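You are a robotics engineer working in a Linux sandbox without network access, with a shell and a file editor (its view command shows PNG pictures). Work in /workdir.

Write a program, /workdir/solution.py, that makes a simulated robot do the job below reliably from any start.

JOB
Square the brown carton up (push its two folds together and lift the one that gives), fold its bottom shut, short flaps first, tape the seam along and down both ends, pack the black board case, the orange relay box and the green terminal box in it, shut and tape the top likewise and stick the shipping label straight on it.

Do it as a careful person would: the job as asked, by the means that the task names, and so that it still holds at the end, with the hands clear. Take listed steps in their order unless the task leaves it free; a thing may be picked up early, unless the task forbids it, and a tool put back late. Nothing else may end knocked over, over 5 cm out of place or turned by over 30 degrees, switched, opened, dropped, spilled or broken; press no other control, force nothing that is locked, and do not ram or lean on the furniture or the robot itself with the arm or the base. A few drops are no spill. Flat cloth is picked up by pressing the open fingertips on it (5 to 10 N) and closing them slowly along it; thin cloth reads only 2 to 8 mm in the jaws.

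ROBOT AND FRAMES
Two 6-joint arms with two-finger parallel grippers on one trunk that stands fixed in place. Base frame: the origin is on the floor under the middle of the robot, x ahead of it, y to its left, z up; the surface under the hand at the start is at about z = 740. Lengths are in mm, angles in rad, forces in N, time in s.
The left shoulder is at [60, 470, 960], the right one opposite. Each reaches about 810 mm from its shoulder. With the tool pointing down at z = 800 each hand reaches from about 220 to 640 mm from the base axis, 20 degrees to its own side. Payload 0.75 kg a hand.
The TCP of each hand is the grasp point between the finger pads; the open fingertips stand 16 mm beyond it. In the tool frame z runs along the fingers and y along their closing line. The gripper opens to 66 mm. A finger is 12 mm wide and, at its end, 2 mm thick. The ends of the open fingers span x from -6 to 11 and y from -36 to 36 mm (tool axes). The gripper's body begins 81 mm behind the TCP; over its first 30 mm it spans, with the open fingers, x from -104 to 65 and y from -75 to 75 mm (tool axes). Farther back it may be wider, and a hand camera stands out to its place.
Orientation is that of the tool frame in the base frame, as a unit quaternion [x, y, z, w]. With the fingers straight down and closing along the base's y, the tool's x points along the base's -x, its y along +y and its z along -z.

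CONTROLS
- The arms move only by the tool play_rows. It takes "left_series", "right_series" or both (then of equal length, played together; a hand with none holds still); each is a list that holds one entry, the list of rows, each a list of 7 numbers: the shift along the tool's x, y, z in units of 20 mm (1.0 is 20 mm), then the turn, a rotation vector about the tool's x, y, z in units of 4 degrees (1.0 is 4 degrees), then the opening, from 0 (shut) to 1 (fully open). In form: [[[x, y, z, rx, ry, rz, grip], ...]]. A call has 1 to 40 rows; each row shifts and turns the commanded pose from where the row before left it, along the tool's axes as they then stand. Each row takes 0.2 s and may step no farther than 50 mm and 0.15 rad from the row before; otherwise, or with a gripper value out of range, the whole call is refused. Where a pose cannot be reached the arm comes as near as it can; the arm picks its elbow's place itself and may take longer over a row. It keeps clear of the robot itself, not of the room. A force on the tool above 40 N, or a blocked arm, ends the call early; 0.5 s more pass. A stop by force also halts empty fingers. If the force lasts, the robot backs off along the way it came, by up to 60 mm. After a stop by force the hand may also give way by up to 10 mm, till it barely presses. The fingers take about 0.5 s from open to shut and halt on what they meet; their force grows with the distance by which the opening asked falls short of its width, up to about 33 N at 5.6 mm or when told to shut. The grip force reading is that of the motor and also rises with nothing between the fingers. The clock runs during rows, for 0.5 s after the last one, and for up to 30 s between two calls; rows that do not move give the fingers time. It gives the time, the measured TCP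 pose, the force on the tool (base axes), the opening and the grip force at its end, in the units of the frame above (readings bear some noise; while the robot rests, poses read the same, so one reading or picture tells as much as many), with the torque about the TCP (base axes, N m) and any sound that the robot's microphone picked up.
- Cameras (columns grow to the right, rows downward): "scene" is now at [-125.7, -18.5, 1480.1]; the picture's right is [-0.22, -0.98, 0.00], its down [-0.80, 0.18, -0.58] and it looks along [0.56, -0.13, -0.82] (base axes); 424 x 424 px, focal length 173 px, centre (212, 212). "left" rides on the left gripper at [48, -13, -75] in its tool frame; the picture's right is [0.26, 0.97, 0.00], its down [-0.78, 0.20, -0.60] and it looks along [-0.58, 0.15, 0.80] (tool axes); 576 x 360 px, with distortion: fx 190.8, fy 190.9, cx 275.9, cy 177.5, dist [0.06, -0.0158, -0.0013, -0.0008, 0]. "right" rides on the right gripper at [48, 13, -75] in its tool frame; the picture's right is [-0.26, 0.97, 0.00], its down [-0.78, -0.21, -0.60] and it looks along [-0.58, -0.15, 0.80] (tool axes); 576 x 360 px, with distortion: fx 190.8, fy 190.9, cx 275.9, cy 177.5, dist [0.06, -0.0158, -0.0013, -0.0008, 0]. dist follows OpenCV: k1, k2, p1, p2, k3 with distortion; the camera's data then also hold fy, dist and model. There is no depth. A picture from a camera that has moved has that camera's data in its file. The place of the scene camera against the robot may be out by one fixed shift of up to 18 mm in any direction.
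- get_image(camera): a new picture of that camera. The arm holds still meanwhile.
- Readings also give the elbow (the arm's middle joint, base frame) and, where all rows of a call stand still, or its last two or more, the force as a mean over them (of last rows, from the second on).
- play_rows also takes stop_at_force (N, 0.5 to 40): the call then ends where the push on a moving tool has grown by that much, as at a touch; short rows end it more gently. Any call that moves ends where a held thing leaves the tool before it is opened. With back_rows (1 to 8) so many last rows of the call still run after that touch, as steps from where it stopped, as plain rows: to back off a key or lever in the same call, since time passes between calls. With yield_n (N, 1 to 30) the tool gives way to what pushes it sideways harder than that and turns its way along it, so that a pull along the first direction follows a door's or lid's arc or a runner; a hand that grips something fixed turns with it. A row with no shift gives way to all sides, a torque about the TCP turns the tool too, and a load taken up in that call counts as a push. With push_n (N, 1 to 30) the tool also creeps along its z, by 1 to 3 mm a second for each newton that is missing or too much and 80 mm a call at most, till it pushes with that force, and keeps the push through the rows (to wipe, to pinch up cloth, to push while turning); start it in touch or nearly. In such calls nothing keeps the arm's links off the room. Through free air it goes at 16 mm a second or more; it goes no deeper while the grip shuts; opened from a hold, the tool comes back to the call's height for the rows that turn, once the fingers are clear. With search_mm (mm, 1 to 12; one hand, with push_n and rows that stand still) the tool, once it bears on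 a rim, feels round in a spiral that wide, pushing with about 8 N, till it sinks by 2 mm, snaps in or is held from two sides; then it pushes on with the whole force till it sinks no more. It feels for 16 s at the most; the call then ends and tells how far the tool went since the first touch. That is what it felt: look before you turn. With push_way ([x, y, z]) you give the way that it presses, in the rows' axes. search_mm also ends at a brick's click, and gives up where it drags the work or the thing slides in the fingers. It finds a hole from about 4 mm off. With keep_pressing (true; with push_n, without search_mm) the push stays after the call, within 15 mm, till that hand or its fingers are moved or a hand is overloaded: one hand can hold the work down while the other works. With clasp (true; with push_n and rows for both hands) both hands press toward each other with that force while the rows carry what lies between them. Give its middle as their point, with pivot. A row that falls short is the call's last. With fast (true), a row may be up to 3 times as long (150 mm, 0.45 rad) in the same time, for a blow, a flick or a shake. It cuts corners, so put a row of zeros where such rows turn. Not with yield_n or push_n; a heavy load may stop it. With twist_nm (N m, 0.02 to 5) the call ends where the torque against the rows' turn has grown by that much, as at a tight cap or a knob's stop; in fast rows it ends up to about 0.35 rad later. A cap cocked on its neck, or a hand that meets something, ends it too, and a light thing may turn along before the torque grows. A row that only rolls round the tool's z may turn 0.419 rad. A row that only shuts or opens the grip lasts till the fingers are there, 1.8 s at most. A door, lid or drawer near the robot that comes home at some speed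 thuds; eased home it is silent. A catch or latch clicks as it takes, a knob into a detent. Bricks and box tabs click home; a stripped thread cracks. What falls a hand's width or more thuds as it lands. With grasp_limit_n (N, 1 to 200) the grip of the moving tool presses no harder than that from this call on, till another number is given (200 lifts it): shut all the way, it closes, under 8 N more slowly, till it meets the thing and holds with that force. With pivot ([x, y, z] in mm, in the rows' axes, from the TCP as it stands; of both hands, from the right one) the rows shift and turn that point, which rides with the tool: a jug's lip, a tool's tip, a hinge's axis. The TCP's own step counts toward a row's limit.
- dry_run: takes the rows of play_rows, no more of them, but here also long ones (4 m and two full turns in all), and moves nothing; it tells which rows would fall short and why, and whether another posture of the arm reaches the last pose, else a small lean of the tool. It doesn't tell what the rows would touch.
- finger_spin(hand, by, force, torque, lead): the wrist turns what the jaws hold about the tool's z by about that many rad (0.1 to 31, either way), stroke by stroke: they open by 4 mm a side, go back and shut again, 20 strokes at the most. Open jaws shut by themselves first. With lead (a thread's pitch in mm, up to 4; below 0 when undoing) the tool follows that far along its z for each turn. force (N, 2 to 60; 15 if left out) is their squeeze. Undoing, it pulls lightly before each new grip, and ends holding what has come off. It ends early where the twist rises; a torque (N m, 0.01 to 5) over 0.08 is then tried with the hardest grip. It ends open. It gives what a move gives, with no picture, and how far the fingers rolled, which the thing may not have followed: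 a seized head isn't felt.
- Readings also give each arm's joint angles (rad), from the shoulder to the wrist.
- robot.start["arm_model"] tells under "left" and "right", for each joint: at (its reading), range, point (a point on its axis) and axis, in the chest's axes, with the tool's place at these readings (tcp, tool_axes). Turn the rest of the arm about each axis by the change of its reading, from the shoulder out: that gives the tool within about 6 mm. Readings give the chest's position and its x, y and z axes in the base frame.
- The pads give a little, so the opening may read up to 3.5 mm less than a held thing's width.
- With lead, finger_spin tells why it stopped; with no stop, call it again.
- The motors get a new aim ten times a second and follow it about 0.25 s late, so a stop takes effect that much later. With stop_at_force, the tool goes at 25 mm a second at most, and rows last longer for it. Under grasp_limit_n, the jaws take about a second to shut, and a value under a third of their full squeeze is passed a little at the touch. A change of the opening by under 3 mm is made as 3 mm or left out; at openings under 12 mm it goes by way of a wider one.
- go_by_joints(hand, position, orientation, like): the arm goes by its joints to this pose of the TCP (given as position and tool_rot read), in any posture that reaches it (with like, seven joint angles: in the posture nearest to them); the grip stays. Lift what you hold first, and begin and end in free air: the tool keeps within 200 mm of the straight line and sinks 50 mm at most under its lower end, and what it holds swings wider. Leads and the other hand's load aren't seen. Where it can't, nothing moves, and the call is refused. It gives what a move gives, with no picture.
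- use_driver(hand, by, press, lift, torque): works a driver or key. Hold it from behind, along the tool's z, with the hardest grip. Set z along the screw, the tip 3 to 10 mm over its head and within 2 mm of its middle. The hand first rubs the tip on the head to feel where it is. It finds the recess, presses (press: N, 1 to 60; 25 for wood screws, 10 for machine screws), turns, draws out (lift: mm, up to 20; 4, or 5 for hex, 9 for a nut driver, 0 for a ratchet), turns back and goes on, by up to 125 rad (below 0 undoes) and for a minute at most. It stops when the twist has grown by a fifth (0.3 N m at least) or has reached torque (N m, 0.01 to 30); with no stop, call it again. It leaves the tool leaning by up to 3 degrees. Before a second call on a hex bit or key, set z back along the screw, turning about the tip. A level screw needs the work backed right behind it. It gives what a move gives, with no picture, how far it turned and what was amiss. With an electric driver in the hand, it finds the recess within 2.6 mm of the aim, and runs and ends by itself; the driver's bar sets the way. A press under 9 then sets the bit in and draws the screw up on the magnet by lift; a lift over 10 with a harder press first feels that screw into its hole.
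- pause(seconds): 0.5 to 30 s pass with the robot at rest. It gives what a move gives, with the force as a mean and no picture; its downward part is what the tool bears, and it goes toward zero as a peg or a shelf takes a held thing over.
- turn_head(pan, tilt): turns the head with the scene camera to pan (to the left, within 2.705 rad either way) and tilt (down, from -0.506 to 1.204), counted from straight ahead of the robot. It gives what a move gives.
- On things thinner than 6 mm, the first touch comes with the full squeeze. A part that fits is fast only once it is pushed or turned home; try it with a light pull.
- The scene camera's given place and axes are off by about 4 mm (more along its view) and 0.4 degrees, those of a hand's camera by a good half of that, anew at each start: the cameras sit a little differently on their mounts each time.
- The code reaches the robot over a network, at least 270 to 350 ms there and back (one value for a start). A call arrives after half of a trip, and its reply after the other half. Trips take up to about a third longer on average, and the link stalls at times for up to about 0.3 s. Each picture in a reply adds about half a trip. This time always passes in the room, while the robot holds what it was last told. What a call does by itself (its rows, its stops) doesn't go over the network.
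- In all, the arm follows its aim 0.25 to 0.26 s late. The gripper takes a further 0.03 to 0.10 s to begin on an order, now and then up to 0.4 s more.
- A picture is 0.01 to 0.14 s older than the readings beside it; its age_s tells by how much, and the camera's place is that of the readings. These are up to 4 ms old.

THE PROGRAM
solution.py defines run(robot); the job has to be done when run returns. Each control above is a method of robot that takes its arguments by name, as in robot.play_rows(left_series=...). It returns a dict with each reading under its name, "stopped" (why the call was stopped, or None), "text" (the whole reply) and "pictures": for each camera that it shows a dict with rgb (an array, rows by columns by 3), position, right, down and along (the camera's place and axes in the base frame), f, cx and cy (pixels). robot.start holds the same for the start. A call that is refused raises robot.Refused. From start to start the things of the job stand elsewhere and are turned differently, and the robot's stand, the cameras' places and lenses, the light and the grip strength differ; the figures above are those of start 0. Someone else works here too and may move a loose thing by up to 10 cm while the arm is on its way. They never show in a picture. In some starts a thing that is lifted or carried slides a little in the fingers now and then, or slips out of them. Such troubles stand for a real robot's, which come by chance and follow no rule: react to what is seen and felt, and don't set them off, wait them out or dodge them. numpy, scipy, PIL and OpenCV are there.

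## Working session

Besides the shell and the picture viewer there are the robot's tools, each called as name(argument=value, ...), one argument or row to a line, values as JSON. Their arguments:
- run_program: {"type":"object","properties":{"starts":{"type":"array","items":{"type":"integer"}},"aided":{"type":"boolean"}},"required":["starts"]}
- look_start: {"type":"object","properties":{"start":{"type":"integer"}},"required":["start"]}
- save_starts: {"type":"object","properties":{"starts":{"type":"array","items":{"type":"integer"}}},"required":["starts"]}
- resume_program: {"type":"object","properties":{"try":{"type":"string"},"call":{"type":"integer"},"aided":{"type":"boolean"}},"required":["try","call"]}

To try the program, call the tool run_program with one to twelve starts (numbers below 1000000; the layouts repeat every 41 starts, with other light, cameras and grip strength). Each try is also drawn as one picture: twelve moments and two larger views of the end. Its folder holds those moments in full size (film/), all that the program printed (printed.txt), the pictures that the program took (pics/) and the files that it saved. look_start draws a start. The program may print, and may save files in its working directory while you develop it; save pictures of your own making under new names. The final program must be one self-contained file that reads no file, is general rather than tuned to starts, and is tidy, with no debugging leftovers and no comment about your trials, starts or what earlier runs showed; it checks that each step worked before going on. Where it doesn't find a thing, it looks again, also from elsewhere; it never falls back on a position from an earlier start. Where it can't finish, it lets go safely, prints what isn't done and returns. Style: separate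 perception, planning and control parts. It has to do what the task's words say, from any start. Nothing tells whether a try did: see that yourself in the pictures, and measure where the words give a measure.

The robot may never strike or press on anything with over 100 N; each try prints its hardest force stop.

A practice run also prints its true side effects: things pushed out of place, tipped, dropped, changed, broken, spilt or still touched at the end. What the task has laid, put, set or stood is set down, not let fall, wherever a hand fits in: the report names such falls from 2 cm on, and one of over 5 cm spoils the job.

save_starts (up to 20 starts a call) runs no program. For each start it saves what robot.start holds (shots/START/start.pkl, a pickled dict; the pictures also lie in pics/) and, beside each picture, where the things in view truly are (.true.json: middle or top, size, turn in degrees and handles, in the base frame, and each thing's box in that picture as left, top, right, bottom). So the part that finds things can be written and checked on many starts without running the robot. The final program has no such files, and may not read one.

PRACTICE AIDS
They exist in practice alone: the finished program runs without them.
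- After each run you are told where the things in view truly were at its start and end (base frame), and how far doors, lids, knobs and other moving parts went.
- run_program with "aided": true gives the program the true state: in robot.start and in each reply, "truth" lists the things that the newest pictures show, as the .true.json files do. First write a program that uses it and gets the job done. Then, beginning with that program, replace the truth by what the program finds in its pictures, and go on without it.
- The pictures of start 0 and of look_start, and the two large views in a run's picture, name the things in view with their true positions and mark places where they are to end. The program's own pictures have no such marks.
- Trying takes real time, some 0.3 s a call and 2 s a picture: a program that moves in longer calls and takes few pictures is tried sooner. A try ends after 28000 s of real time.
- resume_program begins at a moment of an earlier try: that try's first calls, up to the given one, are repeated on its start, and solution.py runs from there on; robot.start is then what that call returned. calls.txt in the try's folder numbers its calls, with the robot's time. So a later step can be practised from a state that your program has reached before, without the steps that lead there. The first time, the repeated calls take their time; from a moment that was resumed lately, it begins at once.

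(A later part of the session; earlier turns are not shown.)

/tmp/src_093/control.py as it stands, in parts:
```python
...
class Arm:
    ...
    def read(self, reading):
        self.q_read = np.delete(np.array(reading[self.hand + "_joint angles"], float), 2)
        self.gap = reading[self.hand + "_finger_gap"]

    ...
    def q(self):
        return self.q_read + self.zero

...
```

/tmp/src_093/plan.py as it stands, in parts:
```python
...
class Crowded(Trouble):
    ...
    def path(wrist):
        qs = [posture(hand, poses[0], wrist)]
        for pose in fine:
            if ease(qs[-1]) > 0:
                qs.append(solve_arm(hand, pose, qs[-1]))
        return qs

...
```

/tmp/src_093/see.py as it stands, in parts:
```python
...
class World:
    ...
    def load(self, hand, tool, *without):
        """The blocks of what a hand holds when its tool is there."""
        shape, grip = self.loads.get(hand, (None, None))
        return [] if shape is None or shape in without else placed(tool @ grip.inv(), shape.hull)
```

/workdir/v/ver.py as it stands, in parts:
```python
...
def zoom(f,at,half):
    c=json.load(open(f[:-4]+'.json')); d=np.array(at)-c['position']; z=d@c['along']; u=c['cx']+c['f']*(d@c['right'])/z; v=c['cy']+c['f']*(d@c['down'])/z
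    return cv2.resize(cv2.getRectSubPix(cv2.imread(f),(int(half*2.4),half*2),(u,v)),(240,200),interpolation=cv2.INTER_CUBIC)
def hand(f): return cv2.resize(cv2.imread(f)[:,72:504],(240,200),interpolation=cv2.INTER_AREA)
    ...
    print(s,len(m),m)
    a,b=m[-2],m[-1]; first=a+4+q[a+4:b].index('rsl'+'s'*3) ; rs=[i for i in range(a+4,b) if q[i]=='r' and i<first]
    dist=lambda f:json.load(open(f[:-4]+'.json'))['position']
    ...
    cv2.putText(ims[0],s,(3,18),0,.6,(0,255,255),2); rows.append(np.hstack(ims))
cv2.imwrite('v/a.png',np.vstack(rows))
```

View /workdir/v/a.png

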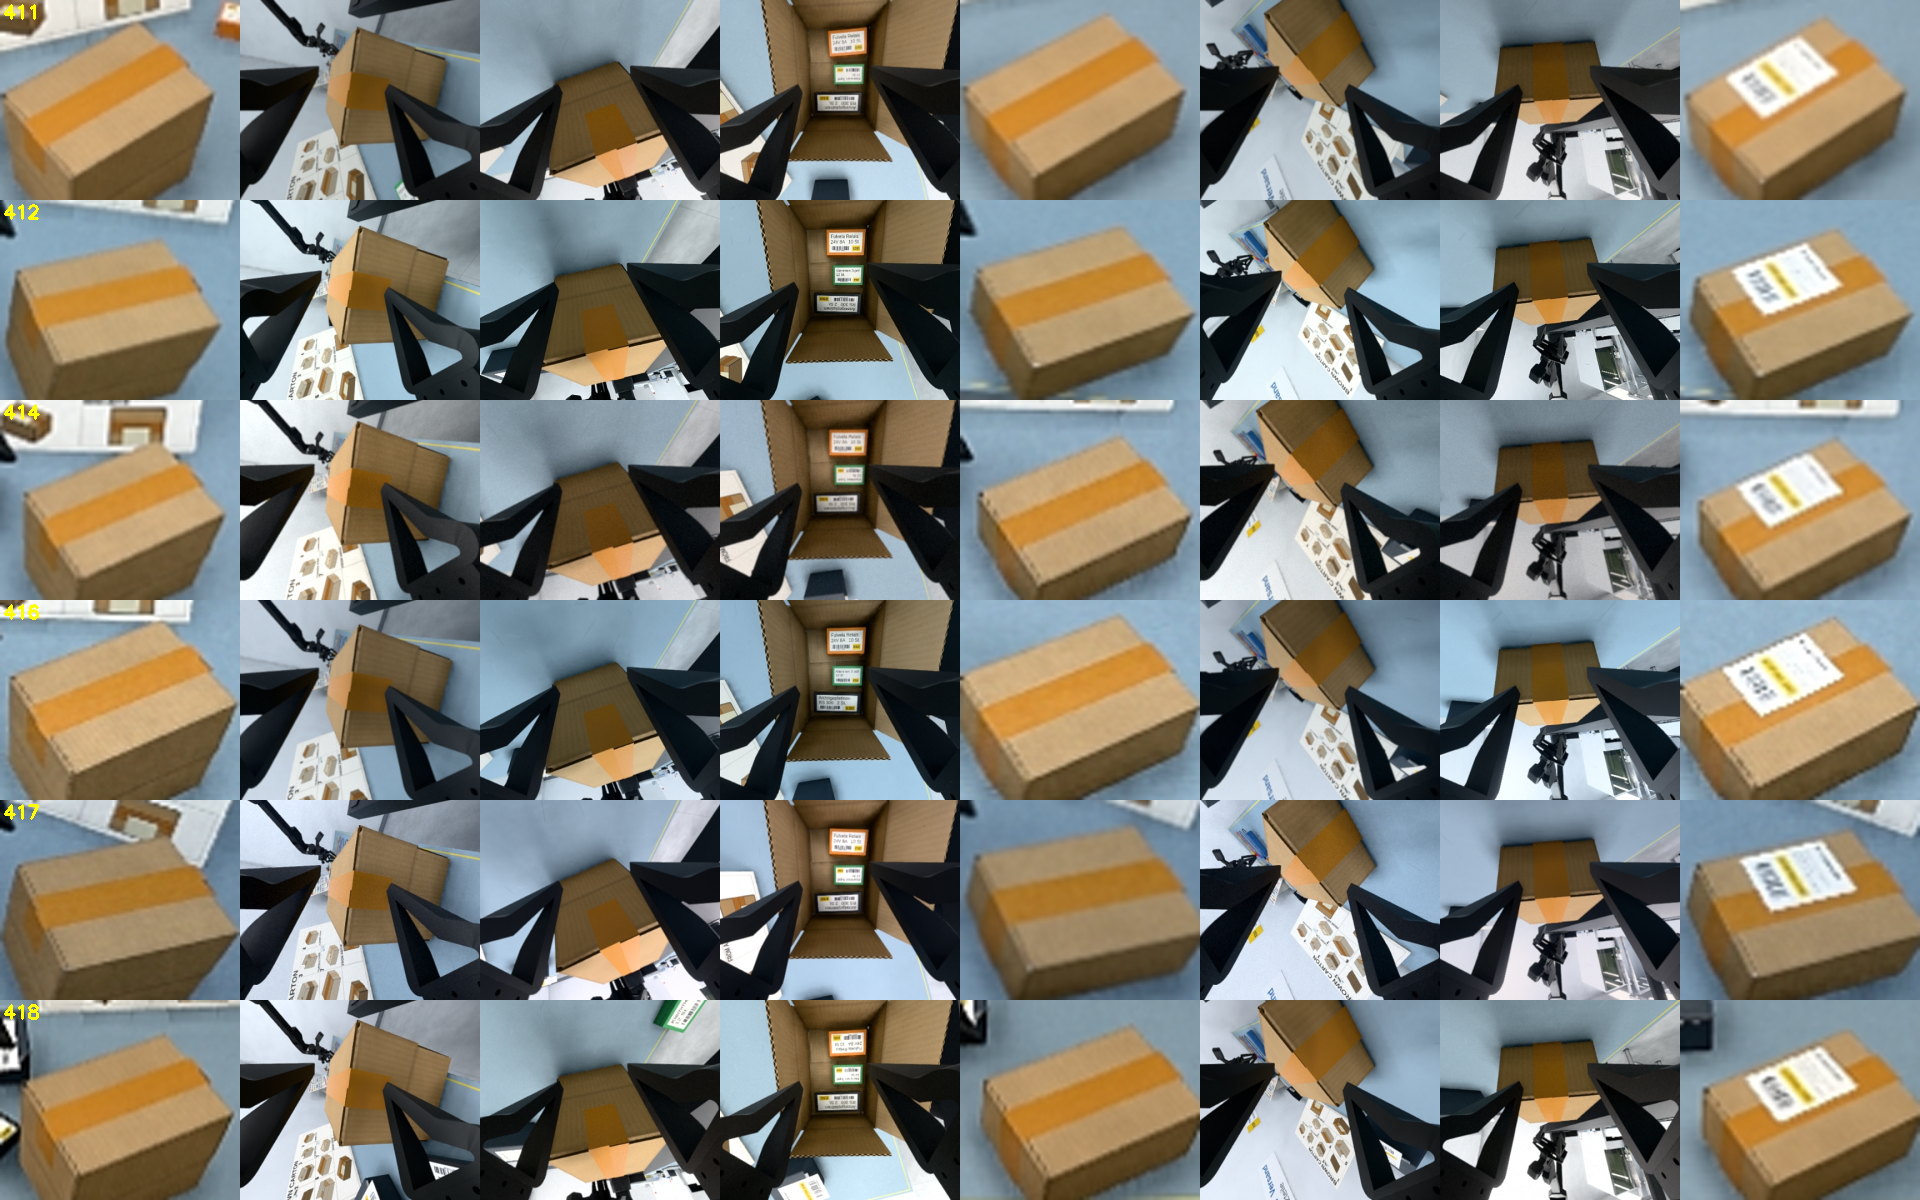

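```bash
cd /workdir && python3 - <<'EOF'
s=open('v/ver.py').read()
s=s.replace("a,b=m[-2],m[-1]; first=a+4+q[a+4:b].index('rsl'+'s'*3) ; rs=[i for i in range(a+4,b) if q[i]=='r' and i<first]",
 "k=int(np.argmax(np.diff(m))); a,b=m[k],m[-1]; first=a+4+q[a+4:b].index('rsl'+'s'*3) ; rs=[i for i in range(a+4,b) if q[i]=='r' and i<first]\n    for x in m:\n        if x not in (a,b): t=[zoom(fs[x+1],(385,-165,900 if x<a else 830),34),hand(fs[x+2]),hand(fs[x+3])]; cv2.putText(t[0],s+' first',(3,18),0,.6,(0,255,255),2); extra+=t")
s=s.replace("rows=[]","rows=[]; extra=[]").replace("cv2.imwrite('v/a.png',np.vstack(rows))","cv2.imwrite('v/a.png',np.vstack(rows))\nif extra: cv2.imwrite('v/b.png',np.vstack([np.hstack(extra[i:i+3]) for i in range(0,len(extra),3)]))")
open('v/ver.py','w').write(s)
EOF
rm v/a.png; python3 v/ver.py 093 420 422 428 437 424 433 && ls -la v/a.png v/b.png
```

```text
420 2 [117, 208]
422 3 [93, 133, 223]
428 3 [122, 162, 301]
437 2 [104, 196]
424 3 [120, 207, 249]
433 2 [102, 197]
-rw-r--r-- 1 agent agent 3108971 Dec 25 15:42 v/a.png
-rw-r--r-- 1 agent agent  591036 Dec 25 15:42 v/b.png
```

View /workdir/v/a.png

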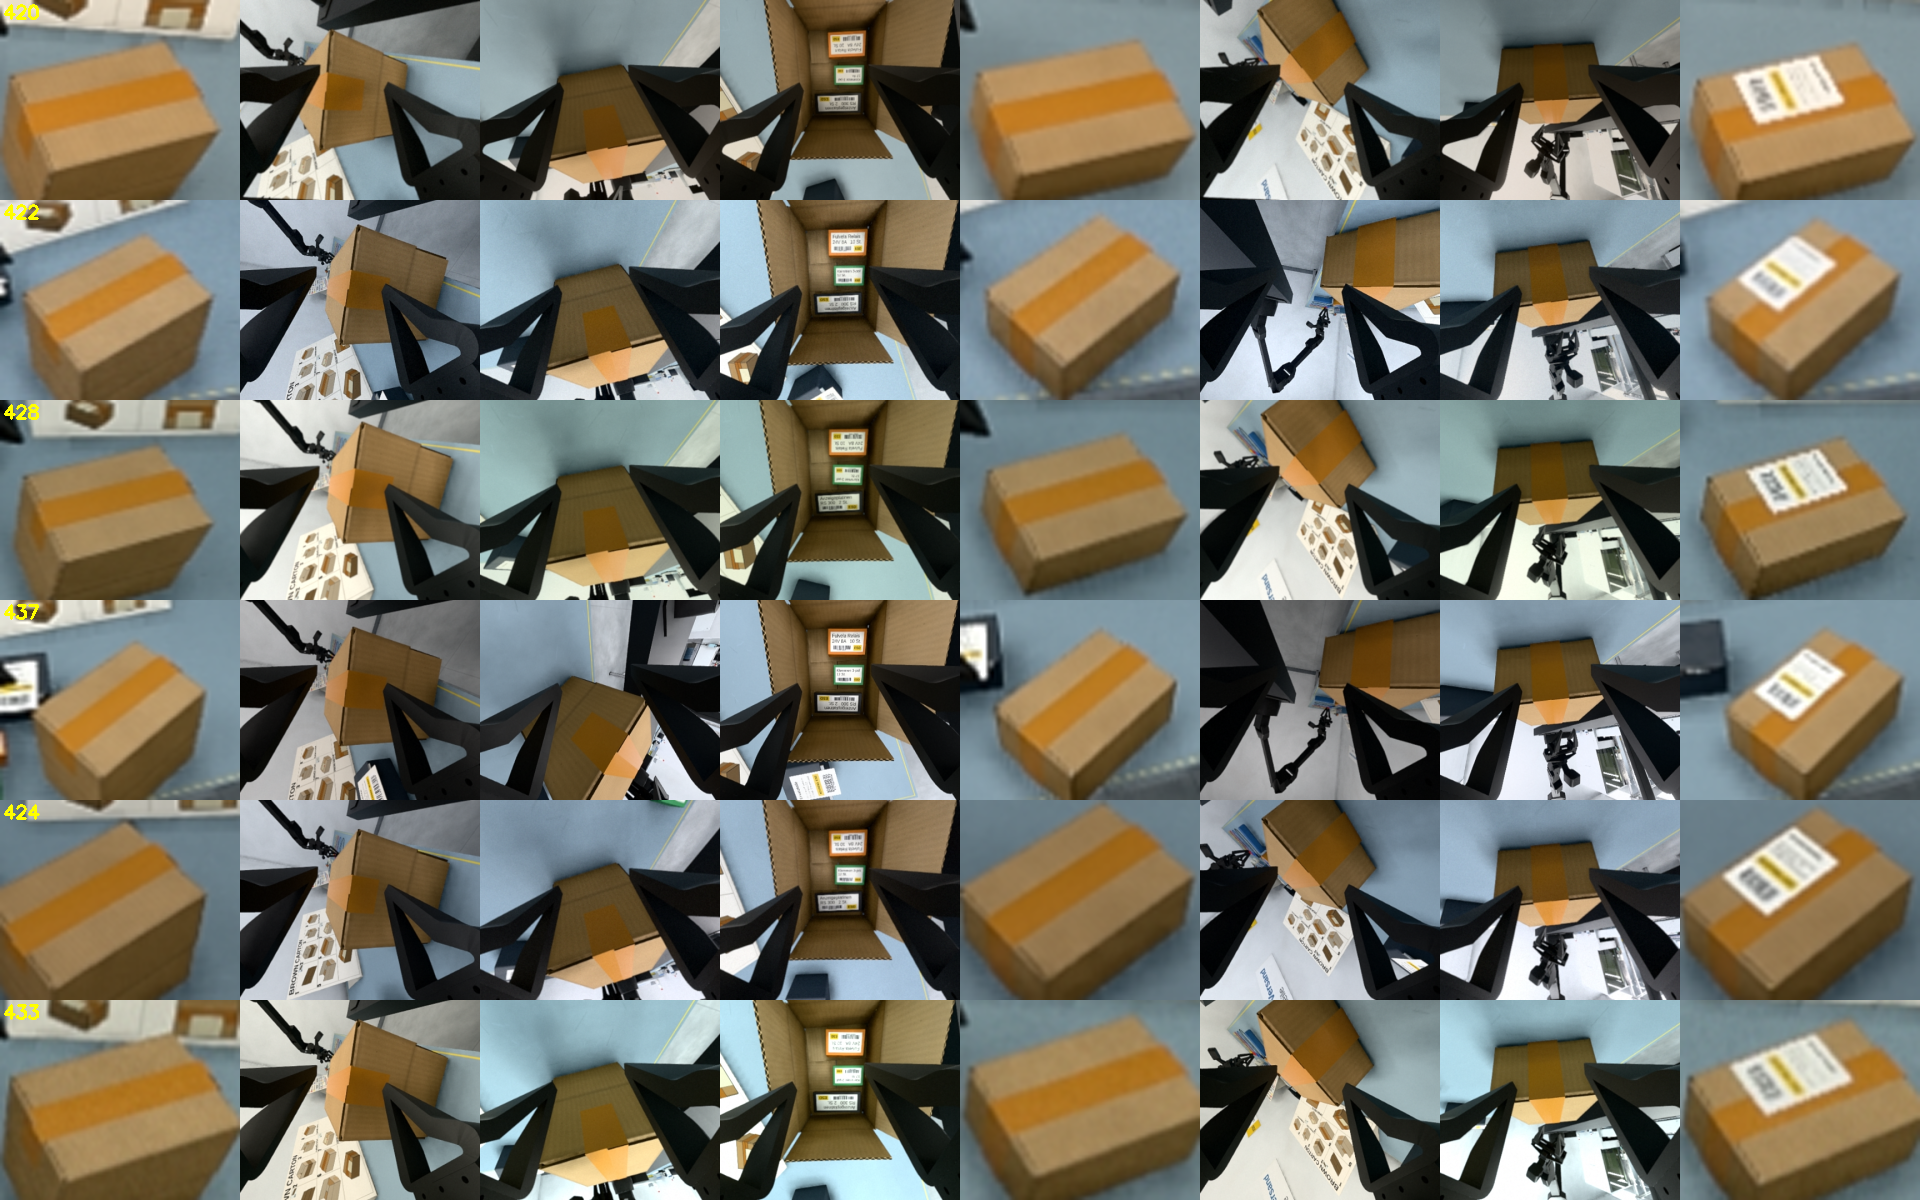

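View /workdir/v/b.png

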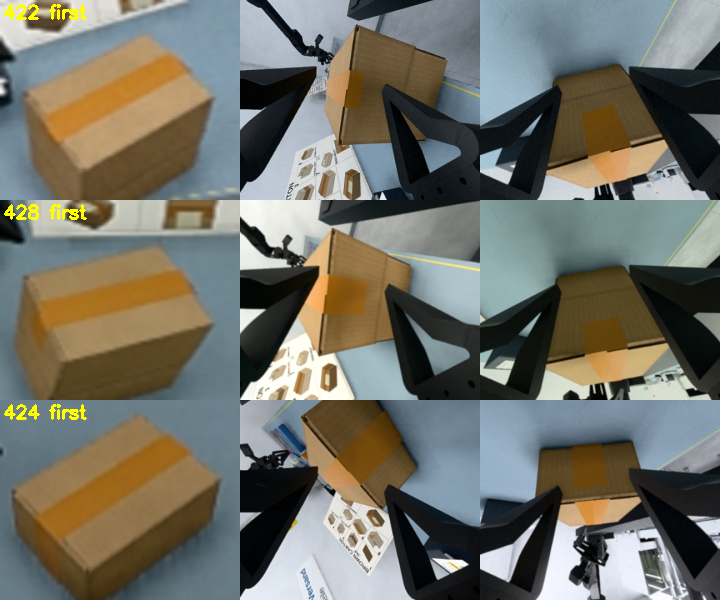

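```bash
cd /workdir && python3 - <<'EOF'
import glob,os
fs=sorted(glob.glob('runs/093_start414/pics/*.png'),key=lambda f:int(os.path.basename(f).split('_')[0]))
print(len(fs))
print(' '.join(os.path.basename(f).split('_')[0]+os.path.basename(f).split('_')[1][0] for f in fs[120:]))
EOF
cat v/show.py; grep -n "def pack" -A 95 src/job.py | cut -c1-170
```

```text
449
412l 413s 428s 429s 432l 437r 440s 441s 442s 443s 444s 445s 449l 452l 455l 459r 462r 466r 468s 469s 473l 476l 479l 484r 488l 493l 494s 496s 500l 503l 506l 510r 513r 516r 523s 524s 528l 535l 536s 538s 542l 545l 548l 552r 555r 558r 565s 566s 570l 575l 576s 578s 582l 587l 588s 590s 594l 597l 600l 604r 607r 610r 621s 622s 623s 624s 625s 626s 630l 636l 637s 639s 643l 646l 649l 653r 656r 659r 665s 666s 670l 673l 676l 680r 683r 686r 688s 689s 693l 696l 699l 703r 707l 712l 713s 715s 719l 725l 726s 728s 732l 735l 738l 742r 745r 748r 754s 755s 759l 766l 767s 769s 773l 776l 779l 783r 786r 789r 799s 800s 801s 802s 803s 804s 808l 811l 814l 818r 821r 824r 826s 827s 831l 834l 837l 841r 845l 850l 851s 853s 857l 860l 863l 867r 870r 873r 879s 880s 884l 889l 890s 892s 896l 899l 902l 906r 909r 912r 918s 919s 923l 926l 929l 933r 936r 939r 941s 942s 946l 949l 952l 956r 960l 965l 966s 968s 972l 975l 978l 982r 985r 988r 998s 999s 1000s 1001s 1002s 1003s 1007l 1012l 1013s 1015s 1019l 1022l 1025l 1029r 1032r 1035r 1041s 1042s 1046l 1049l 1052l 1056r 1059r 1062r 1064s 1065s 1069l 1072l 1075l 1079r 1082r 1085r 1091s 1092s 1096l 1099l 1102l 1106r 1109r 1112r 1122s 1123s 1124s 1125s 1126s 1127s 1131l 1140s 1161s 1162s 1163s 1164s 1170s 1174s 1176s 1189s 1191s 1194s 1195s 1201l 1214s 1215s 1218l 1236s 1242r 1251s 1261r 1263s 1266r 1268s 1271l 1276l 1293s 1298r 1312s 1315r 1317s 1320l 1323r 1330s 1340r 1342s 1343s 1345l 1363s 1365r 1372s 1382r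 1384s 1385s 1389s 1394s 1396s 1413s 1423s 1432s 1433s 1447s 1448s 1449s 1450s 1457r 1465s 1467r 1468s 1469l 1470s 1474s 1476s 1478s 1481r 1482s 1483l 1484s 1493r 1494s 1495l 1496s 1500s 1502s 1504s 1506s 1508s 1510s 1518s 1520s 1522s 1524s 1527r 1528s 1529l 1530s 1544s 1545s 1548l 1553r 1554s 1557r 1569s 1571s 1572s 1573s 1579s 1589l 1593s 1622s 1623s
"""show.py RUN cols scale calls... [o]  (o: overlay what the world held after the look); a:b ranges; cameras by s/l/r suffix"""
import sys; sys.path.insert(0,'/workdir/v')
from lib import *
run,cols,sc=sys.argv[1],int(sys.argv[2]),float(sys.argv[3]); a=sys.argv[4:]; over='o' in a; zoom=[float(x[1:]) for x in a if x[0]=='z']; at=[vec(*map(float,x[1:].split(','))) for x in a if x[0]=='@']
a=[x for x in a if x[0] not in 'oz@']
def want(n,cam):
    for x in a:
        c=x[-1] if x[-1] in 'slr' else None; x=x.rstrip('slr')
        if (c is None or c==cam[0]) and (int(x.split(':')[0] or 0)<=n<=int(x.split(':')[1] or 9999) if ':' in x else int(x)==n): return True
pics={}; after={}
for r in records(run):
    if r[0]=='start': start0=r[2]
    if r[0]=='call' and r[2]=='get_image' and want(r[1],r[3]['camera']): pics[r[1]]=(r[3]['camera'],r[4]['pictures'][r[3]['camera']])
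    if r[0]=='eye':
        for n in range(r[3],r[1]+1):
            if n in pics and (n>r[3] or r[7]): after[n]=r[6]
W,H=int(576*sc),int(360*sc); ims=[]
for n,(cam,p) in pics.items():
    im=p['rgb']; M=np.array([[sc,0,(sc-1)/2],[0,sc,(sc-1)/2]]); v=View(p); focus=at[0] if at else vec(420,-150,800)
    if n in after:
        job=Job(types.SimpleNamespace(start=start0)); restore(job,after[n]); v=View(p,job.rig.mounts[cam],job.rig.arms.get(cam))
    if cam=='scene' or zoom:
        u=v.project(focus[None])[0]; k=W/(p['f']*(1000 if cam=='scene' and not zoom else zoom[0])/np.linalg.norm(focus-v.pose.p)); M=np.array([[k,0,W/2-k*u[0]],[0,k,H/2-k*u[1]]])
    if cam!='scene' and p['down'][2]>-.3: M=-M; M[:,2]+=(W,H)
    im=cv2.warpAffine(im,M,(W,H),flags=cv2.INTER_CUBIC)
    if over and n in after:
        Wd=job.world; models=[s.painted(pose) for s,pose in Wd.places.items()]+[s.painted(job.rig.arms[h].pose@g.inv()) for h,(s,g) in Wd.loads.items()]+([Wd.carton.painted()] if Wd.carton else [])
        for m in models:
            for paint in m:
                o=Outline(m,paint,v.pose.p,[],8.); P=o.points[(o.points-v.pose.p)@v.pose.R[:,2]>10]
                for u in v.project(P)@M[:,:2].T+M[:,2]: cv2.circle(im,tuple(map(int,u.round())),1,(255,0,0),-1)
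    cv2.putText(im,'#%d %s'%(n,cam[0]),(4,14),0,.5,(255,255,0),1,cv2.LINE_AA); ims.append(im)
tile(ims,min(cols,len(ims))); print(list(pics))
491:    def pack(self, name):
492:        def packing(box, pose):
493-            return choose_packing_grip(box, pose, self.layout.beside(box))
494-
495-        def hand_over():
496-            return self.move_box(name, self.layout.choose_handing, lambda box, pose: packing(box, pose)[1] > 3)
497-
498-        if self.find_carton().pose.gap(self.world.carton.but(place=self.layout.pack).pose)[0] > 30:
499-            self.open_wide()
500-        if not self.world.box(name) and self.is_packed(name):
501-            return
502-        try:
503-            box = hand_over()
504-        except Crowded:
505-            self.make_room(handing_sweep(self.find_box(name)))
506-            box = hand_over()
507-        grip = packing(box, self.world.places[box])[0]
508-        self.pick_box("right", box, grip)
509-        self.hands.perform(self.aim_at_carton(lambda carton: plan_packing(carton, box, grip)))
510-        del self.world.loads["right"]
511-        if not self.is_packed(name) and self.eyes.thing(self.rig.look("scene"), *BOXES[name]):
512-            raise Trouble(f"the {name} is not in the carton")
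513-
514-    def is_packed(self, name):
515-        """Whether the right hand's camera shows a box's paint in the carton."""
516-        inside = self.world.carton.pose @ lattice((-102, 102, 52), (-68, 68, 35), (-18, -18, 1))
517-        seen = (self.hands.point_camera("right", inside[::37], self.world.carton.top @ (200 * Z))
518-                and self.eyes.share("right", inside, BOXES[name][0].paint) > 0.02)
519-        self.hands.park("right")
520-        return seen
521-
522-    def stick_label(self):
523-        if not self.label_cover() > 0.4:
524-            if self.label_turn is None:
525-                self.label_turn = self.take_label()
526-            self.world.loads["left"] = LABEL, label_grip(15, self.label_turn)
527-            self.hands.perform(self.aim_at_carton(lambda carton: plan_label_laying(label_goal(carton), self.label_turn)))
528-            del self.world.loads["left"]
529-            self.label_turn = None
530-        self.hands.run(plan_steadying(self.world.carton, *BESIDE_LABEL))
531-        self.hands.run(plan_label_pressing(label_goal(self.world.carton)))
532-        self.hands.back_off("left")
533-        if self.label_cover() < 0.6:
534-            raise Trouble("the label is not on the carton")
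535-
536-    def take_label(self):
537-        """Make room for the left hand at the feeder, and draw the label from it. Gives the hand's turn on it."""
538-        feeder = self.find_thing(FEEDER)
539-        self.carry_for(self.layout.label_merits)
540-        carton = self.world.carton
541-        turn, _ = choose_label_turn(feeder, carton)
542-        plan = self.aim(lambda: plan_label_taking(self.world.places[FEEDER], turn) + plan_label_laying(label_goal(carton), turn),
543-                        lambda: self.find_thing(FEEDER))
544-        self.hands.perform(plan[:len(plan_label_taking(feeder, turn))])
545-        if self.eyes.share("left", self.left.pose @ label_grip(15, turn).inv() @ label_spots(0.4), "print") < 0.2:
546-            raise Trouble("there is no label in the fingers")
547-        return turn
548-
549-    def label_cover(self):
550-        """The share of the label's place on the carton that shows it."""
551-        self.hands.park(*HANDS)
552-        return self.eyes.share("scene", label_goal(self.find_carton()) @ label_spots(0.75), "print", Carton)
553-
554-
555-def run(robot):
556-    Job(robot).run()
```

```bash
cd /workdir && python3 - <<'EOF'
import cv2,numpy as np,json
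d='runs/093_start414/pics/'
def im(n):
    import glob
    f=glob.glob(d+'%03d_*.png'%n)[0]; a=cv2.imread(f)
    if 'scene' in f:
        c=json.load(open(f[:-4]+'.json')); v=np.array((400,30,760))-c['position']; z=v@c['along']; u=c['cx']+c['f']*(v@c['right'])/z; w=c['cy']+c['f']*(v@c['down'])/z
        a=cv2.resize(cv2.getRectSubPix(a,(160,100),(u,w)),(576,360),interpolation=cv2.INTER_CUBIC)
    cv2.putText(a,str(n),(3,18),0,.6,(0,255,255),2); return a
ns=[413,440,445,449,452,455,488,493,1127,1131,1140,1161]
ims=[im(n) for n in ns]
cv2.imwrite('v/a.png',np.vstack([np.hstack(ims[i:i+3]) for i in range(0,12,3)]))
EOF
ls runs/093_start414/pics | grep png | sort -n | awk -F_ '$1<260' | tr '\n' ' ' | sed 's/_scene.png/s/g; s/_left.png/l/g; s/_right.png/r/g'
```

```text
000l 000r 000s 007s 008s 011l 013l 016l 018l 021l 023l 026l 031l 036r 038r 041r 043r 046r 048r 052r 055r 057s 058s 059s 060s 061s 062s 063s 064s 065s 066s 067s 068s 069s 074l 089s 090s 095l 101l 111s 118s 119s 120s 121s 122s 127l 130l 134l 139r 142r 145r 148s 149s 153l 159l 161s 169s 175s 176s 177s 181r 193s 194s 195s 196s 200l 204l 207l 211r 215r 218r 220s 221s 225l 231l 233s 239s 
```

View /workdir/v/a.png

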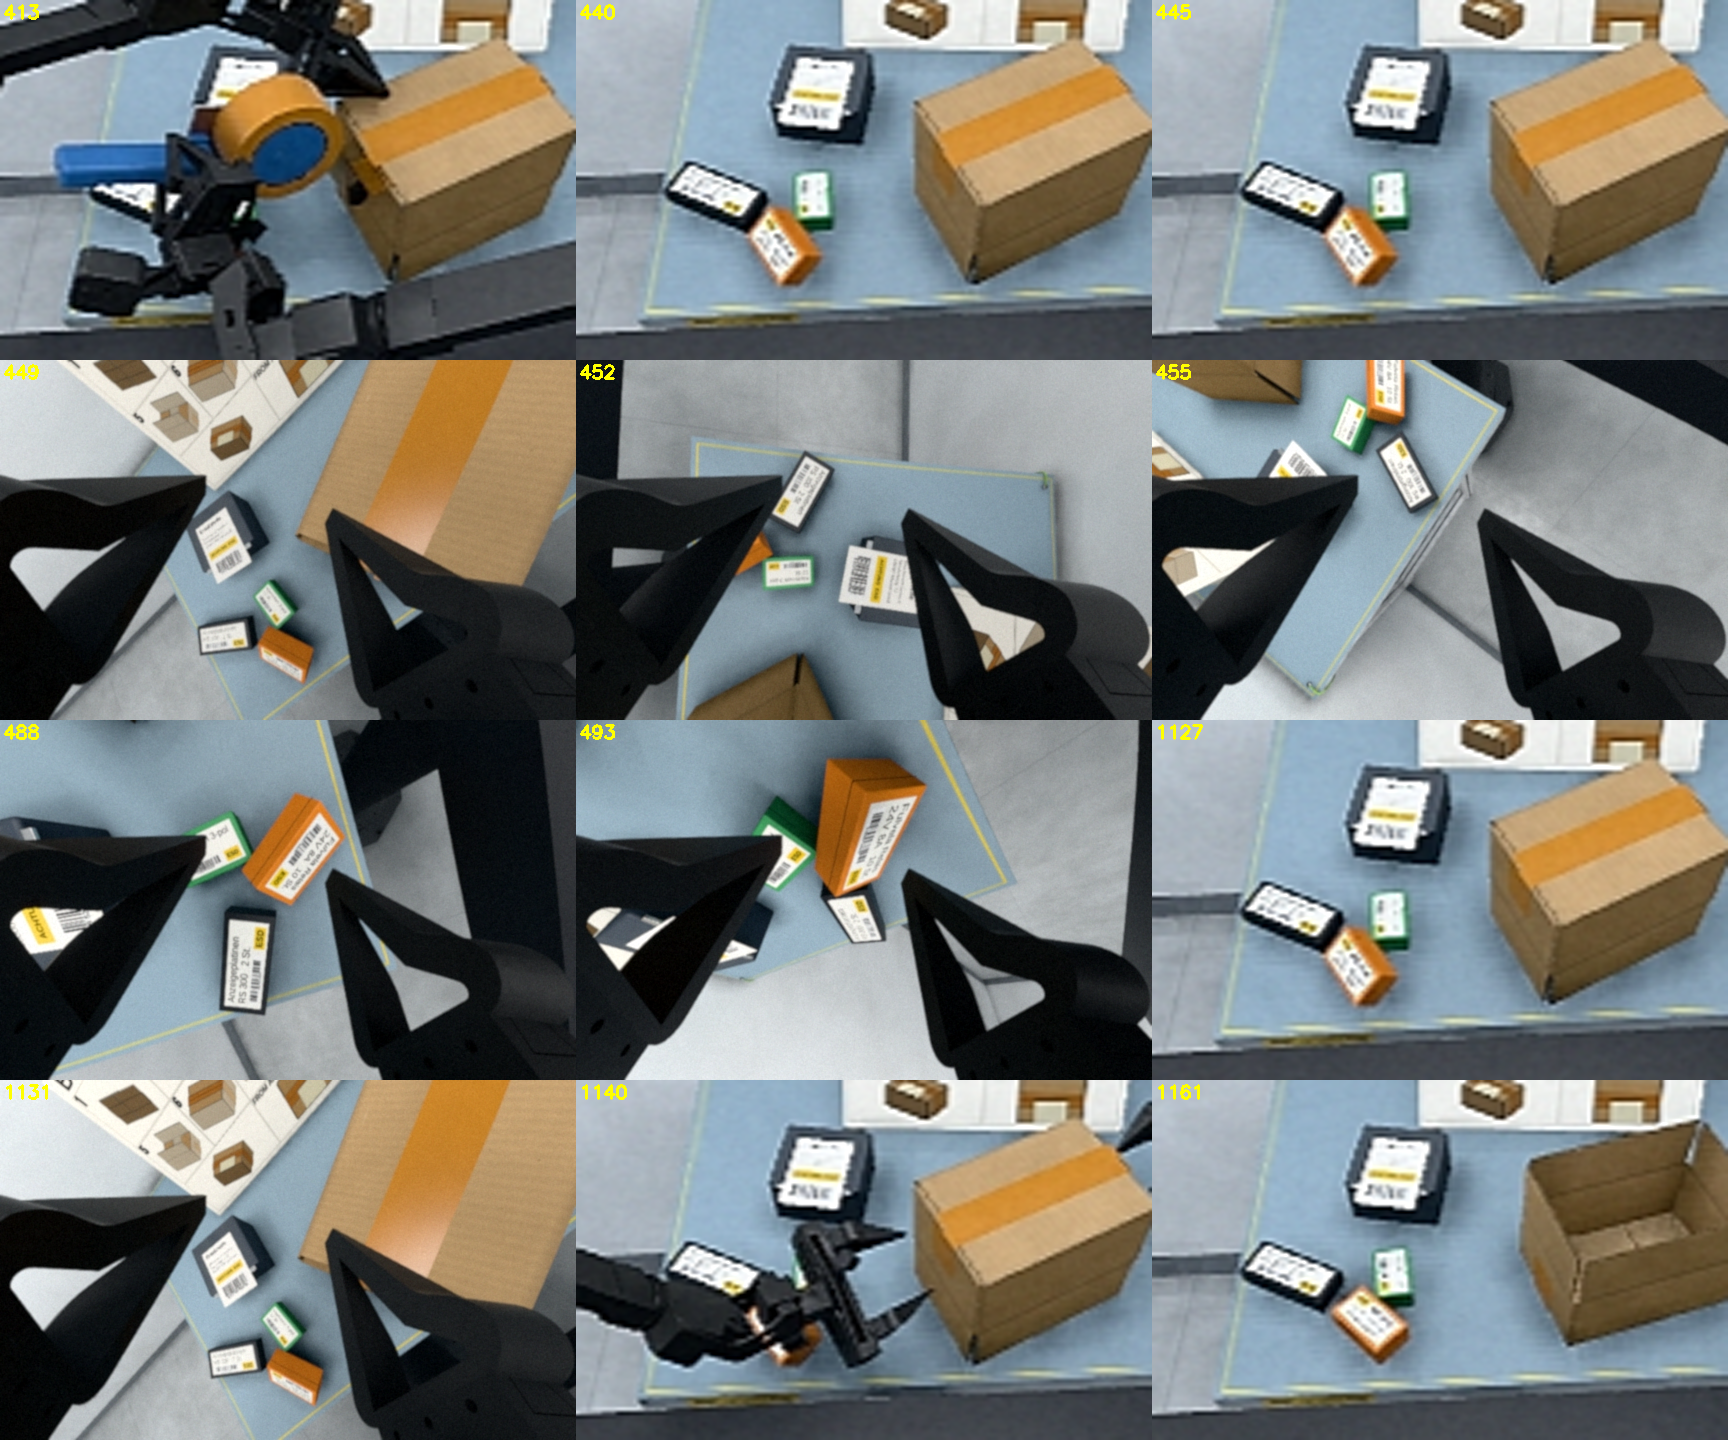

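```bash
cd /workdir && grep -n "def move_box" -B 2 -A 100 src/job.py | cut -c1-170 | head -135; grep -n "def make_room" -A 32 src/job.py | cut -c1-170
```

```text
189-        self.hands.park(*self.idle())
190-
191:    def move_box(self, name, choose_move, good):
192-        """Move a box, from hand to hand if need be, till its place is good. Gives its shape."""
193-        for _ in range(6):
194-            box = self.find_box(name)
195-            pose = self.world.places[box]
196-            if good(box, pose):
197-                return box
198-            if not pick_merit(box, pose, self.layout.beside(box)):
199-                self.nudge(box)
200-                continue
201-            move = choose_move(box)
202-            if move is None:
203-                break
204-            hand, grip, goal = move
205-            self.pick_box(hand, box, grip)
206-            self.set_box_down(hand, box, goal)
207-            self.hands.park(hand)
208-        raise Crowded(f"there is no good place for the {name}")
209-
210-    def make_room(self, cloud):
211-        """Move the gun and the boxes out of a cloud of points."""
212-        if room_for(GUN, self.find_thing(GUN), cloud) < 12:
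213-            self.slide_gun(self.layout.choose_gun_rest(self.world.places[GUN], np.vstack([cloud, self.layout.taken])))
214-        for name in sorted(filter(self.world.box, BOXES), key=lambda name: -self.world.places[self.world.box(name)].p[1]):
215-            self.persist(lambda: self.move_box(name, lambda box: self.layout.choose_parking(box, cloud),
216-                                               lambda box, pose: room_for(box, pose, cloud) > 10), *HANDS, tries=3)
217-
218-    def grasp_gun(self, planner):
219-        """The plan for a move of the gun, with the hand at its beginning."""
220-        plan = self.aim_at(GUN, "right", planner)
221-        self.gun_home = self.gun_home or self.world.places[GUN]
222-        return plan
223-
224-    def slide_gun(self, goal):
225-        for _ in range(3):
226-            if self.find_thing(GUN).near(goal, 15, 6):
227-                return
228-            self.hands.perform(self.grasp_gun(lambda gun: plan_gun_sliding(gun, goal)))
229-            self.world.places[GUN] = goal
230-            self.hands.park("right")
231-        raise Trouble("the tape gun does not slide to its place")
232-
233-    def take_gun(self):
234-        self.slide_gun(self.layout.choose_gun_rest(self.find_thing(GUN), self.layout.taken))
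235-        self.gun_roll, _ = choose_gun_roll(self.world.places[GUN], self.world.carton)
236-        plan = self.grasp_gun(lambda gun: plan_gun_grasp(gun, self.gun_roll) + plan_gun_lifting(gun, self.world.carton))
237-        self.hands.perform(plan[:-2])
238-        self.gun_rest = self.world.places.pop(GUN)
239-        self.world.loads["right"] = GUN, GUN_GRIP
240-        self.hands.perform(plan[-2:])
241-
242-    def lay_gun_down(self):
243-        self.hands.perform(plan_gun_laying(self.gun_rest, self.world.carton, self.gun_roll))
244-        del self.world.loads["right"]
245-        self.world.places[GUN] = self.gun_rest
246-
247-    def put_gun_back(self):
248-        self.slide_gun(self.gun_home)
249-
250-    # ---- the carton
251-    def drag(self):
252-        """Drag the flat carton to where it can be squared."""
253-        for _ in range(8):
254-            flat = self.find_carton()
255-            if self.layout.suits(flat):
256-                return self.make_room(squaring_sweep(flat, self.layout.work))
257-            plan, goal = self.layout.choose_drag(flat)
258-            self.make_room(low(sweep(plan), shifting_sweep(flat, flat.place, goal.place)))
259-            self.hands.approach(plan)
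260-            if self.find_carton().pose.gap(flat.pose)[0] < 15:
261-                self.hands.perform(plan[1:])
262-                self.world.carton = goal
263-            self.hands.park(*HANDS)
264-        raise Trouble("the flat carton does not come to its place")
265-
266-    def square_up(self):
267-        def planner(carton):
268-            if carton.angle < 10 and not self.layout.suits(carton):
269-                raise Trouble("the flat carton has been moved")
270-            return Squaring(carton).plan()
271-
272-        if self.find_lying(self.world.carton).angle < 10:
273-            self.drag()
274-        if self.world.carton.angle < 76:
275-            self.aim_at_carton(planner)
276-            self.hands.perform(Squaring(self.world.carton).feeling())
277-            self.push_folds(Squaring(self.world.carton, self.right.miss[2] + self.fold_rise))
278-            self.hands.park("left")
279-            self.find_lying(squared(self.world.carton))
280-        if abs(self.world.carton.angle - 90) > 14:
281-            raise Trouble(f"the carton's corner stands at {self.world.carton.angle:.0f} degrees")
282-
283-    def push_folds(self, squaring):
284-        def excess():
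285-            """How much farther apart than planned the hands are."""
286-            return self.left.pose.gap(self.right.pose)[0] - self.left.target.gap(self.right.target)[0]
287-
288-        self.hands.perform(squaring.gripping())
289-        before = excess()
290-        if before < -20:
291-            self.fold_rise = max(self.fold_rise - 1.5, -1)
210:    def make_room(self, cloud):
211-        """Move the gun and the boxes out of a cloud of points."""
212-        if room_for(GUN, self.find_thing(GUN), cloud) < 12:
213-            self.slide_gun(self.layout.choose_gun_rest(self.world.places[GUN], np.vstack([cloud, self.layout.taken])))
214-        for name in sorted(filter(self.world.box, BOXES), key=lambda name: -self.world.places[self.world.box(name)].p[1]):
215-            self.persist(lambda: self.move_box(name, lambda box: self.layout.choose_parking(box, cloud),
216-                                               lambda box, pose: room_for(box, pose, cloud) > 10), *HANDS, tries=3)
217-
218-    def grasp_gun(self, planner):
219-        """The plan for a move of the gun, with the hand at its beginning."""
220-        plan = self.aim_at(GUN, "right", planner)
221-        self.gun_home = self.gun_home or self.world.places[GUN]
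222-        return plan
223-
224-    def slide_gun(self, goal):
225-        for _ in range(3):
226-            if self.find_thing(GUN).near(goal, 15, 6):
227-                return
228-            self.hands.perform(self.grasp_gun(lambda gun: plan_gun_sliding(gun, goal)))
229-            self.world.places[GUN] = goal
230-            self.hands.park("right")
231-        raise Trouble("the tape gun does not slide to its place")
232-
233-    def take_gun(self):
234-        self.slide_gun(self.layout.choose_gun_rest(self.find_thing(GUN), self.layout.taken))
235-        self.gun_roll, _ = choose_gun_roll(self.world.places[GUN], self.world.carton)
236-        plan = self.grasp_gun(lambda gun: plan_gun_grasp(gun, self.gun_roll) + plan_gun_lifting(gun, self.world.carton))
237-        self.hands.perform(plan[:-2])
238-        self.gun_rest = self.world.places.pop(GUN)
239-        self.world.loads["right"] = GUN, GUN_GRIP
240-        self.hands.perform(plan[-2:])
241-
242-    def lay_gun_down(self):
```

```bash
cd /workdir && grep -n "def thing" -A 62 src/eyes.py | cut -c1-170; grep -n "def find_shape\|def spot\|def locate\|^def " src/see.py
```

```text
60:    def thing(self, view, *shapes):
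61-        """Find a thing, in the likest of these shapes, on the bench in a view: near where it was, else anywhere."""
62-        view, places, bench = self.seeing(view, *shapes), self.world.places, self.world.map
63-        regions = [(places[shape].p[:2], NEARBY) for shape in shapes if shape in places] + BENCH_PARTS
64-        finds = (max(((*search_thing(view, shape, *region), shape) for shape in shapes), key=lambda find: find[1]) for region in regions)
65-        found, likeness = choose((find for find in finds if not bench or bench.free(find[0].p[None]) > -10), lambda find: find[1], 0.82)
66-        if likeness > 0.75:
67-            pose, _, shape = found
68-            fitted, agree = fit_thing([view], shape, pose)
69-            for other in shapes:
70-                places.pop(other, None)
71-            places[shape] = fitted if agree > 0.5 else pose
72-        return likeness > 0.75
73-
74-    def closely(self, shape, hand):
75-        """Whether a hand's camera shows a thing about where it was; it is then known more exactly."""
76-        pose, agree = fit_thing(self.views([hand], shape), shape, self.world.places[shape])
77-        if agree > 0.45:
78-            self.world.places[shape] = pose
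79-        return agree > 0.45
80-
81-    def gun_grip(self):
82-        """The right tool's pose on the gun in its fingers."""
83-        own = self.rig.look("right").coarse()
84-        grip, agree = fit_gun_grip(self.views(["scene", "left"], GUN) + [own], self.rig.arms["right"].pose, self.world.loads["right"][1])
85-        if agree > 0.35:
86-            self.world.loads["right"] = GUN, grip
87-        return self.world.loads["right"][1]
88-
89-    def drift(self):
90-        """How far to the back of the seam the roller is."""
91-        view, gun = self.rig.look("scene"), self.rig.arms["right"].pose @ self.world.loads["right"][1].inv()
92-        carton, _ = fit_carton([self.seeing(view, Carton)], self.world.carton, 2)
93-        return roller_drift(self.seeing(view, GUN, Carton), carton, gun @ ROLLER)
94-
95-    def share(self, camera, points, paint, *wanted):
96-        return share_of(*self.views([camera], *wanted), points, paint)
10:def small_pose(x):
14:def agreement(counts, least=20):
20:def calibrate(views, carton):
37:def white_balance(views, flat):
44:def other_way_round(flat):
48:def slot_darkness(views, flat):
59:def search_carton(view, carton, middle, spread, turns):
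64:def fit_carton(views, carton, give=5.0):
75:def search_thing(view, shape, middle, spread):
81:def fit_thing(views, shape, pose):
88:def fit_gun_grip(views, tool, grip):
97:def share_of(view, points, paint):
107:def roller_drift(view, carton, roller):
118:def tape_spots(carton):
124:def label_spots(share):
```

```bash
cd /workdir && sed -n 130,190p src/job.py | cut -c1-170; sed -n 75,87p src/see.py | cut -c1-170; sed -n 97,106p src/see.py; grep -n "class Box" -A 32 src/things.py | cut -c1-170; grep -n "^BOXES" -A 6 src/things.py | cut -c1-170; grep -n "def plan_nudg" -A 16 src/moves.py | cut -c1-170
```

```text
            if all(self.rig.arms[hand].target.near(course(plan, hand)[0][0], 20, 12) for hand in HANDS if hand in plan[0]):
                return plan
        raise Trouble("a thing does not stay in its place")

    def aim_at(self, shape, hand, planner):
        return self.aim(lambda: planner(self.world.places[shape]), lambda: self.eyes.closely(shape, hand) or self.find_thing(shape))

    def aim_at_carton(self, planner):
        return self.aim(lambda: planner(self.world.carton), self.find_carton)

    def calibrate(self):
        self.hands.park(*HANDS)
        self.find("flat carton", self.eyes.flat_carton, HANDS)
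        views = self.eyes.views(["scene"], Carton)
        for hand in HANDS:
            for q in calibration_postures(hand, self.world.carton, self.hands.obstacles(hand)):
                self.hands.travel(hand, q, margin=50, rest=1)
                views += self.eyes.views([hand], Carton)
            self.hands.park(hand)
        self.eyes.calibrate(views)

    def survey(self):
        self.find_carton()
        for shape in [FEEDER, GUN] + [shapes[0] for shapes in reversed(BOXES.values())]:
            self.find_thing(shape)
        self.hands.park(*HANDS)
        self.eyes.bench()
        self.layout = Layout(self.world)

    # ---- small things
    def pick_box(self, hand, box, grip):
        """Take a box with that grip, or the same from its other end if it has been turned."""
        first = self.world.places[box]

        def planner(pose):
            self.taken_from = pose @ Pose(R=rot(Z, 180 * int(pose.R[:, 0] @ first.R[:, 0] < 0)))
            if pose.gap(first)[0] > 12 and grasp_merit(hand, self.taken_from @ grip, self.world.blocks(box)) < -0.5:
                raise Trouble(f"the {box.name} is out of the {hand} hand's reach")
            return plan_picking(hand, box, self.taken_from, grip)

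        plan = self.aim_at(box, hand, planner)
        self.layout.caution += 5
        self.hands.perform(plan[:3])
        self.layout.caution = 0.0
        self.hands.perform(plan[3:])
        self.world.loads[hand] = box, grip
        del self.world.places[box]

    def set_box_down(self, hand, box, goal):
        self.hands.run(plan_placing(hand, box, goal, self.world.loads[hand][1]))
        del self.world.loads[hand]
        self.world.places[box] = goal

    def nudge(self, box):
        pose, (plan, goal) = self.world.places[box], self.layout.choose_nudge(box)
        self.hands.approach(plan)
        if self.find_thing(box).gap(pose)[0] < 10:
            self.hands.perform(plan[1:])
            self.world.places[box] = goal
        self.hands.park(*self.idle())

def search_thing(view, shape, middle, spread):
    place, likeness = search(view, lambda *p: shape.painted(resting(*p)), BENCH + 0.8 * shape.size[2], middle, spread,
                             np.arange(0, shape.period, 12.0))
    return resting(*place), likeness


def fit_thing(views, shape, pose):
    """A thing that lies level, as the views show it near that pose; and their agreement. Their height may be a little out."""
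    p, counts = fit_outline(views, lambda p: shape.painted(pose @ Pose(p[:3], rot(Z, p[3]))), np.zeros(4), vec(3, 3, 2, 3),
                            (20, 14, 9, 6, 4, 3), spacing=4.0)
    return pose @ Pose((*p[:2], 0), rot(Z, p[3])), agreement(counts)


def share_of(view, points, paint):
    """The share of those points in sight that show a paint; NaN if few are in sight."""
    rgb, seen = view.colours(points, 12 if paint == "black" else 35)
    red, green, blue = rgb[seen].T
    shows = {"tape": blue < 0.36 * red, "lit tape": (blue < 0.3 * red) & (red > 125),
             "lit card": (blue > 0.42 * red) & (blue < 0.7 * red) & (red > 115), "print": (blue > 0.75 * red) & (red > 80),
             "orange": green < 0.6 * red, "green": green > 1.3 * red, "black": (blue > 0.7 * red) & (red < 70)}[paint]
    return shows.mean() if seen.sum() > len(points) / 4 else np.nan


37:class Box(Shape):
38-    """A small box as it lies one way up; printed is the outward axis of its printed face, if that can show."""
39-
40-    def __init__(self, name, paint, size, printed=None):
41-        self.paint, middle = paint, size[2] / 2 * Z
42-        body, face = [(Pose(middle), size / 2)], []
43-        if printed is not None:
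44-            face = [(Pose(middle + printed * size / 2), size * vec(0.43, 0.39, 0.39) * (1 - printed))]
45-        super().__init__(name, 360 if printed is Y else 180, body, **{paint: body}, print=face)
46-
47-
48-def ways_to_lie(name, paint, length, width, height):
49-    """A box's shapes: with its print up, as it ought to lie, and the others in which it may land from a fall."""
50-    flat, on_side = vec(length, width, height), vec(length, height, width)
51-    return [Box(name, paint, *lie) for lie in ((flat, Z), (flat,), (on_side, Y), (on_side,))]
52-
53-
54-BOXES = {name: ways_to_lie(name, *looks) for name, *looks in (
55-    ("black board case", "black", 120, 54, 26), ("orange relay box", "orange", 82, 50, 34), ("green terminal box", "green", 72, 46, 30))}
56-LABEL = Shape("shipping label", 180, [block((-57, -38, 0), (57, 38, 0))], white=[block((-57, -38, 0), (57, 38, 0))])
57-LABEL_ON_FEEDER = Pose((-27, 0, 74.5))         # x runs from the label's free end into the feeder
58-FEEDER = Shape("label feeder", 360, [block((-59, -60, 0), (59, 60, 75)), block((-86, -38, 55), (-59, 38, 75))],
59-               black=[block((-51, -59, 0), (56, 59, 72))], white=placed(LABEL_ON_FEEDER, LABEL.hull))
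60-GUN = Shape("tape gun", 360, [block((-152, -28, 12), (-20, -5, 45)), block((-35, -45, 0), (93, 64, 56)),
61-                              block((93, -63, 0), (154, 10, 56))],
62-            steel=[block((-35, -36, 0), (110, -15, 3)), block((95, -63, 0), (154, -30, 3))],
63-            tape=disc(39.4, 10.6, 53, 4.5, 53.5, 12), hub=disc(39.4, 10.6, 35, 54, 55, 4), roller=disc(141, -50, 13, 4.5, 53.5, 2),
64-            blue=[(Pose((-85, -16.4, 28.5)), vec(65, 11, 16) - cut) for cut in ((1, 3, 0), (1, 0, 3))])
65-ROLLER = vec(141, -50, 29)                     # the middle of the gun's roller
66-GUN_GRIP = Pose((-55, -17, 20), axes(-Z, x=X))  # the tool's pose on the gun
54:BOXES = {name: ways_to_lie(name, *looks) for name, *looks in (
55-    ("black board case", "black", 120, 54, 26), ("orange relay box", "orange", 82, 50, 34), ("green terminal box", "green", 72, 46, 30))}
56-LABEL = Shape("shipping label", 180, [block((-57, -38, 0), (57, 38, 0))], white=[block((-57, -38, 0), (57, 38, 0))])
57-LABEL_ON_FEEDER = Pose((-27, 0, 74.5))         # x runs from the label's free end into the feeder
58-FEEDER = Shape("label feeder", 360, [block((-59, -60, 0), (59, 60, 75)), block((-86, -38, 55), (-59, 38, 75))],
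59-               black=[block((-51, -59, 0), (56, 59, 72))], white=placed(LABEL_ON_FEEDER, LABEL.hull))
60-GUN = Shape("tape gun", 360, [block((-152, -28, 12), (-20, -5, 45)), block((-35, -45, 0), (93, 64, 56)),
```

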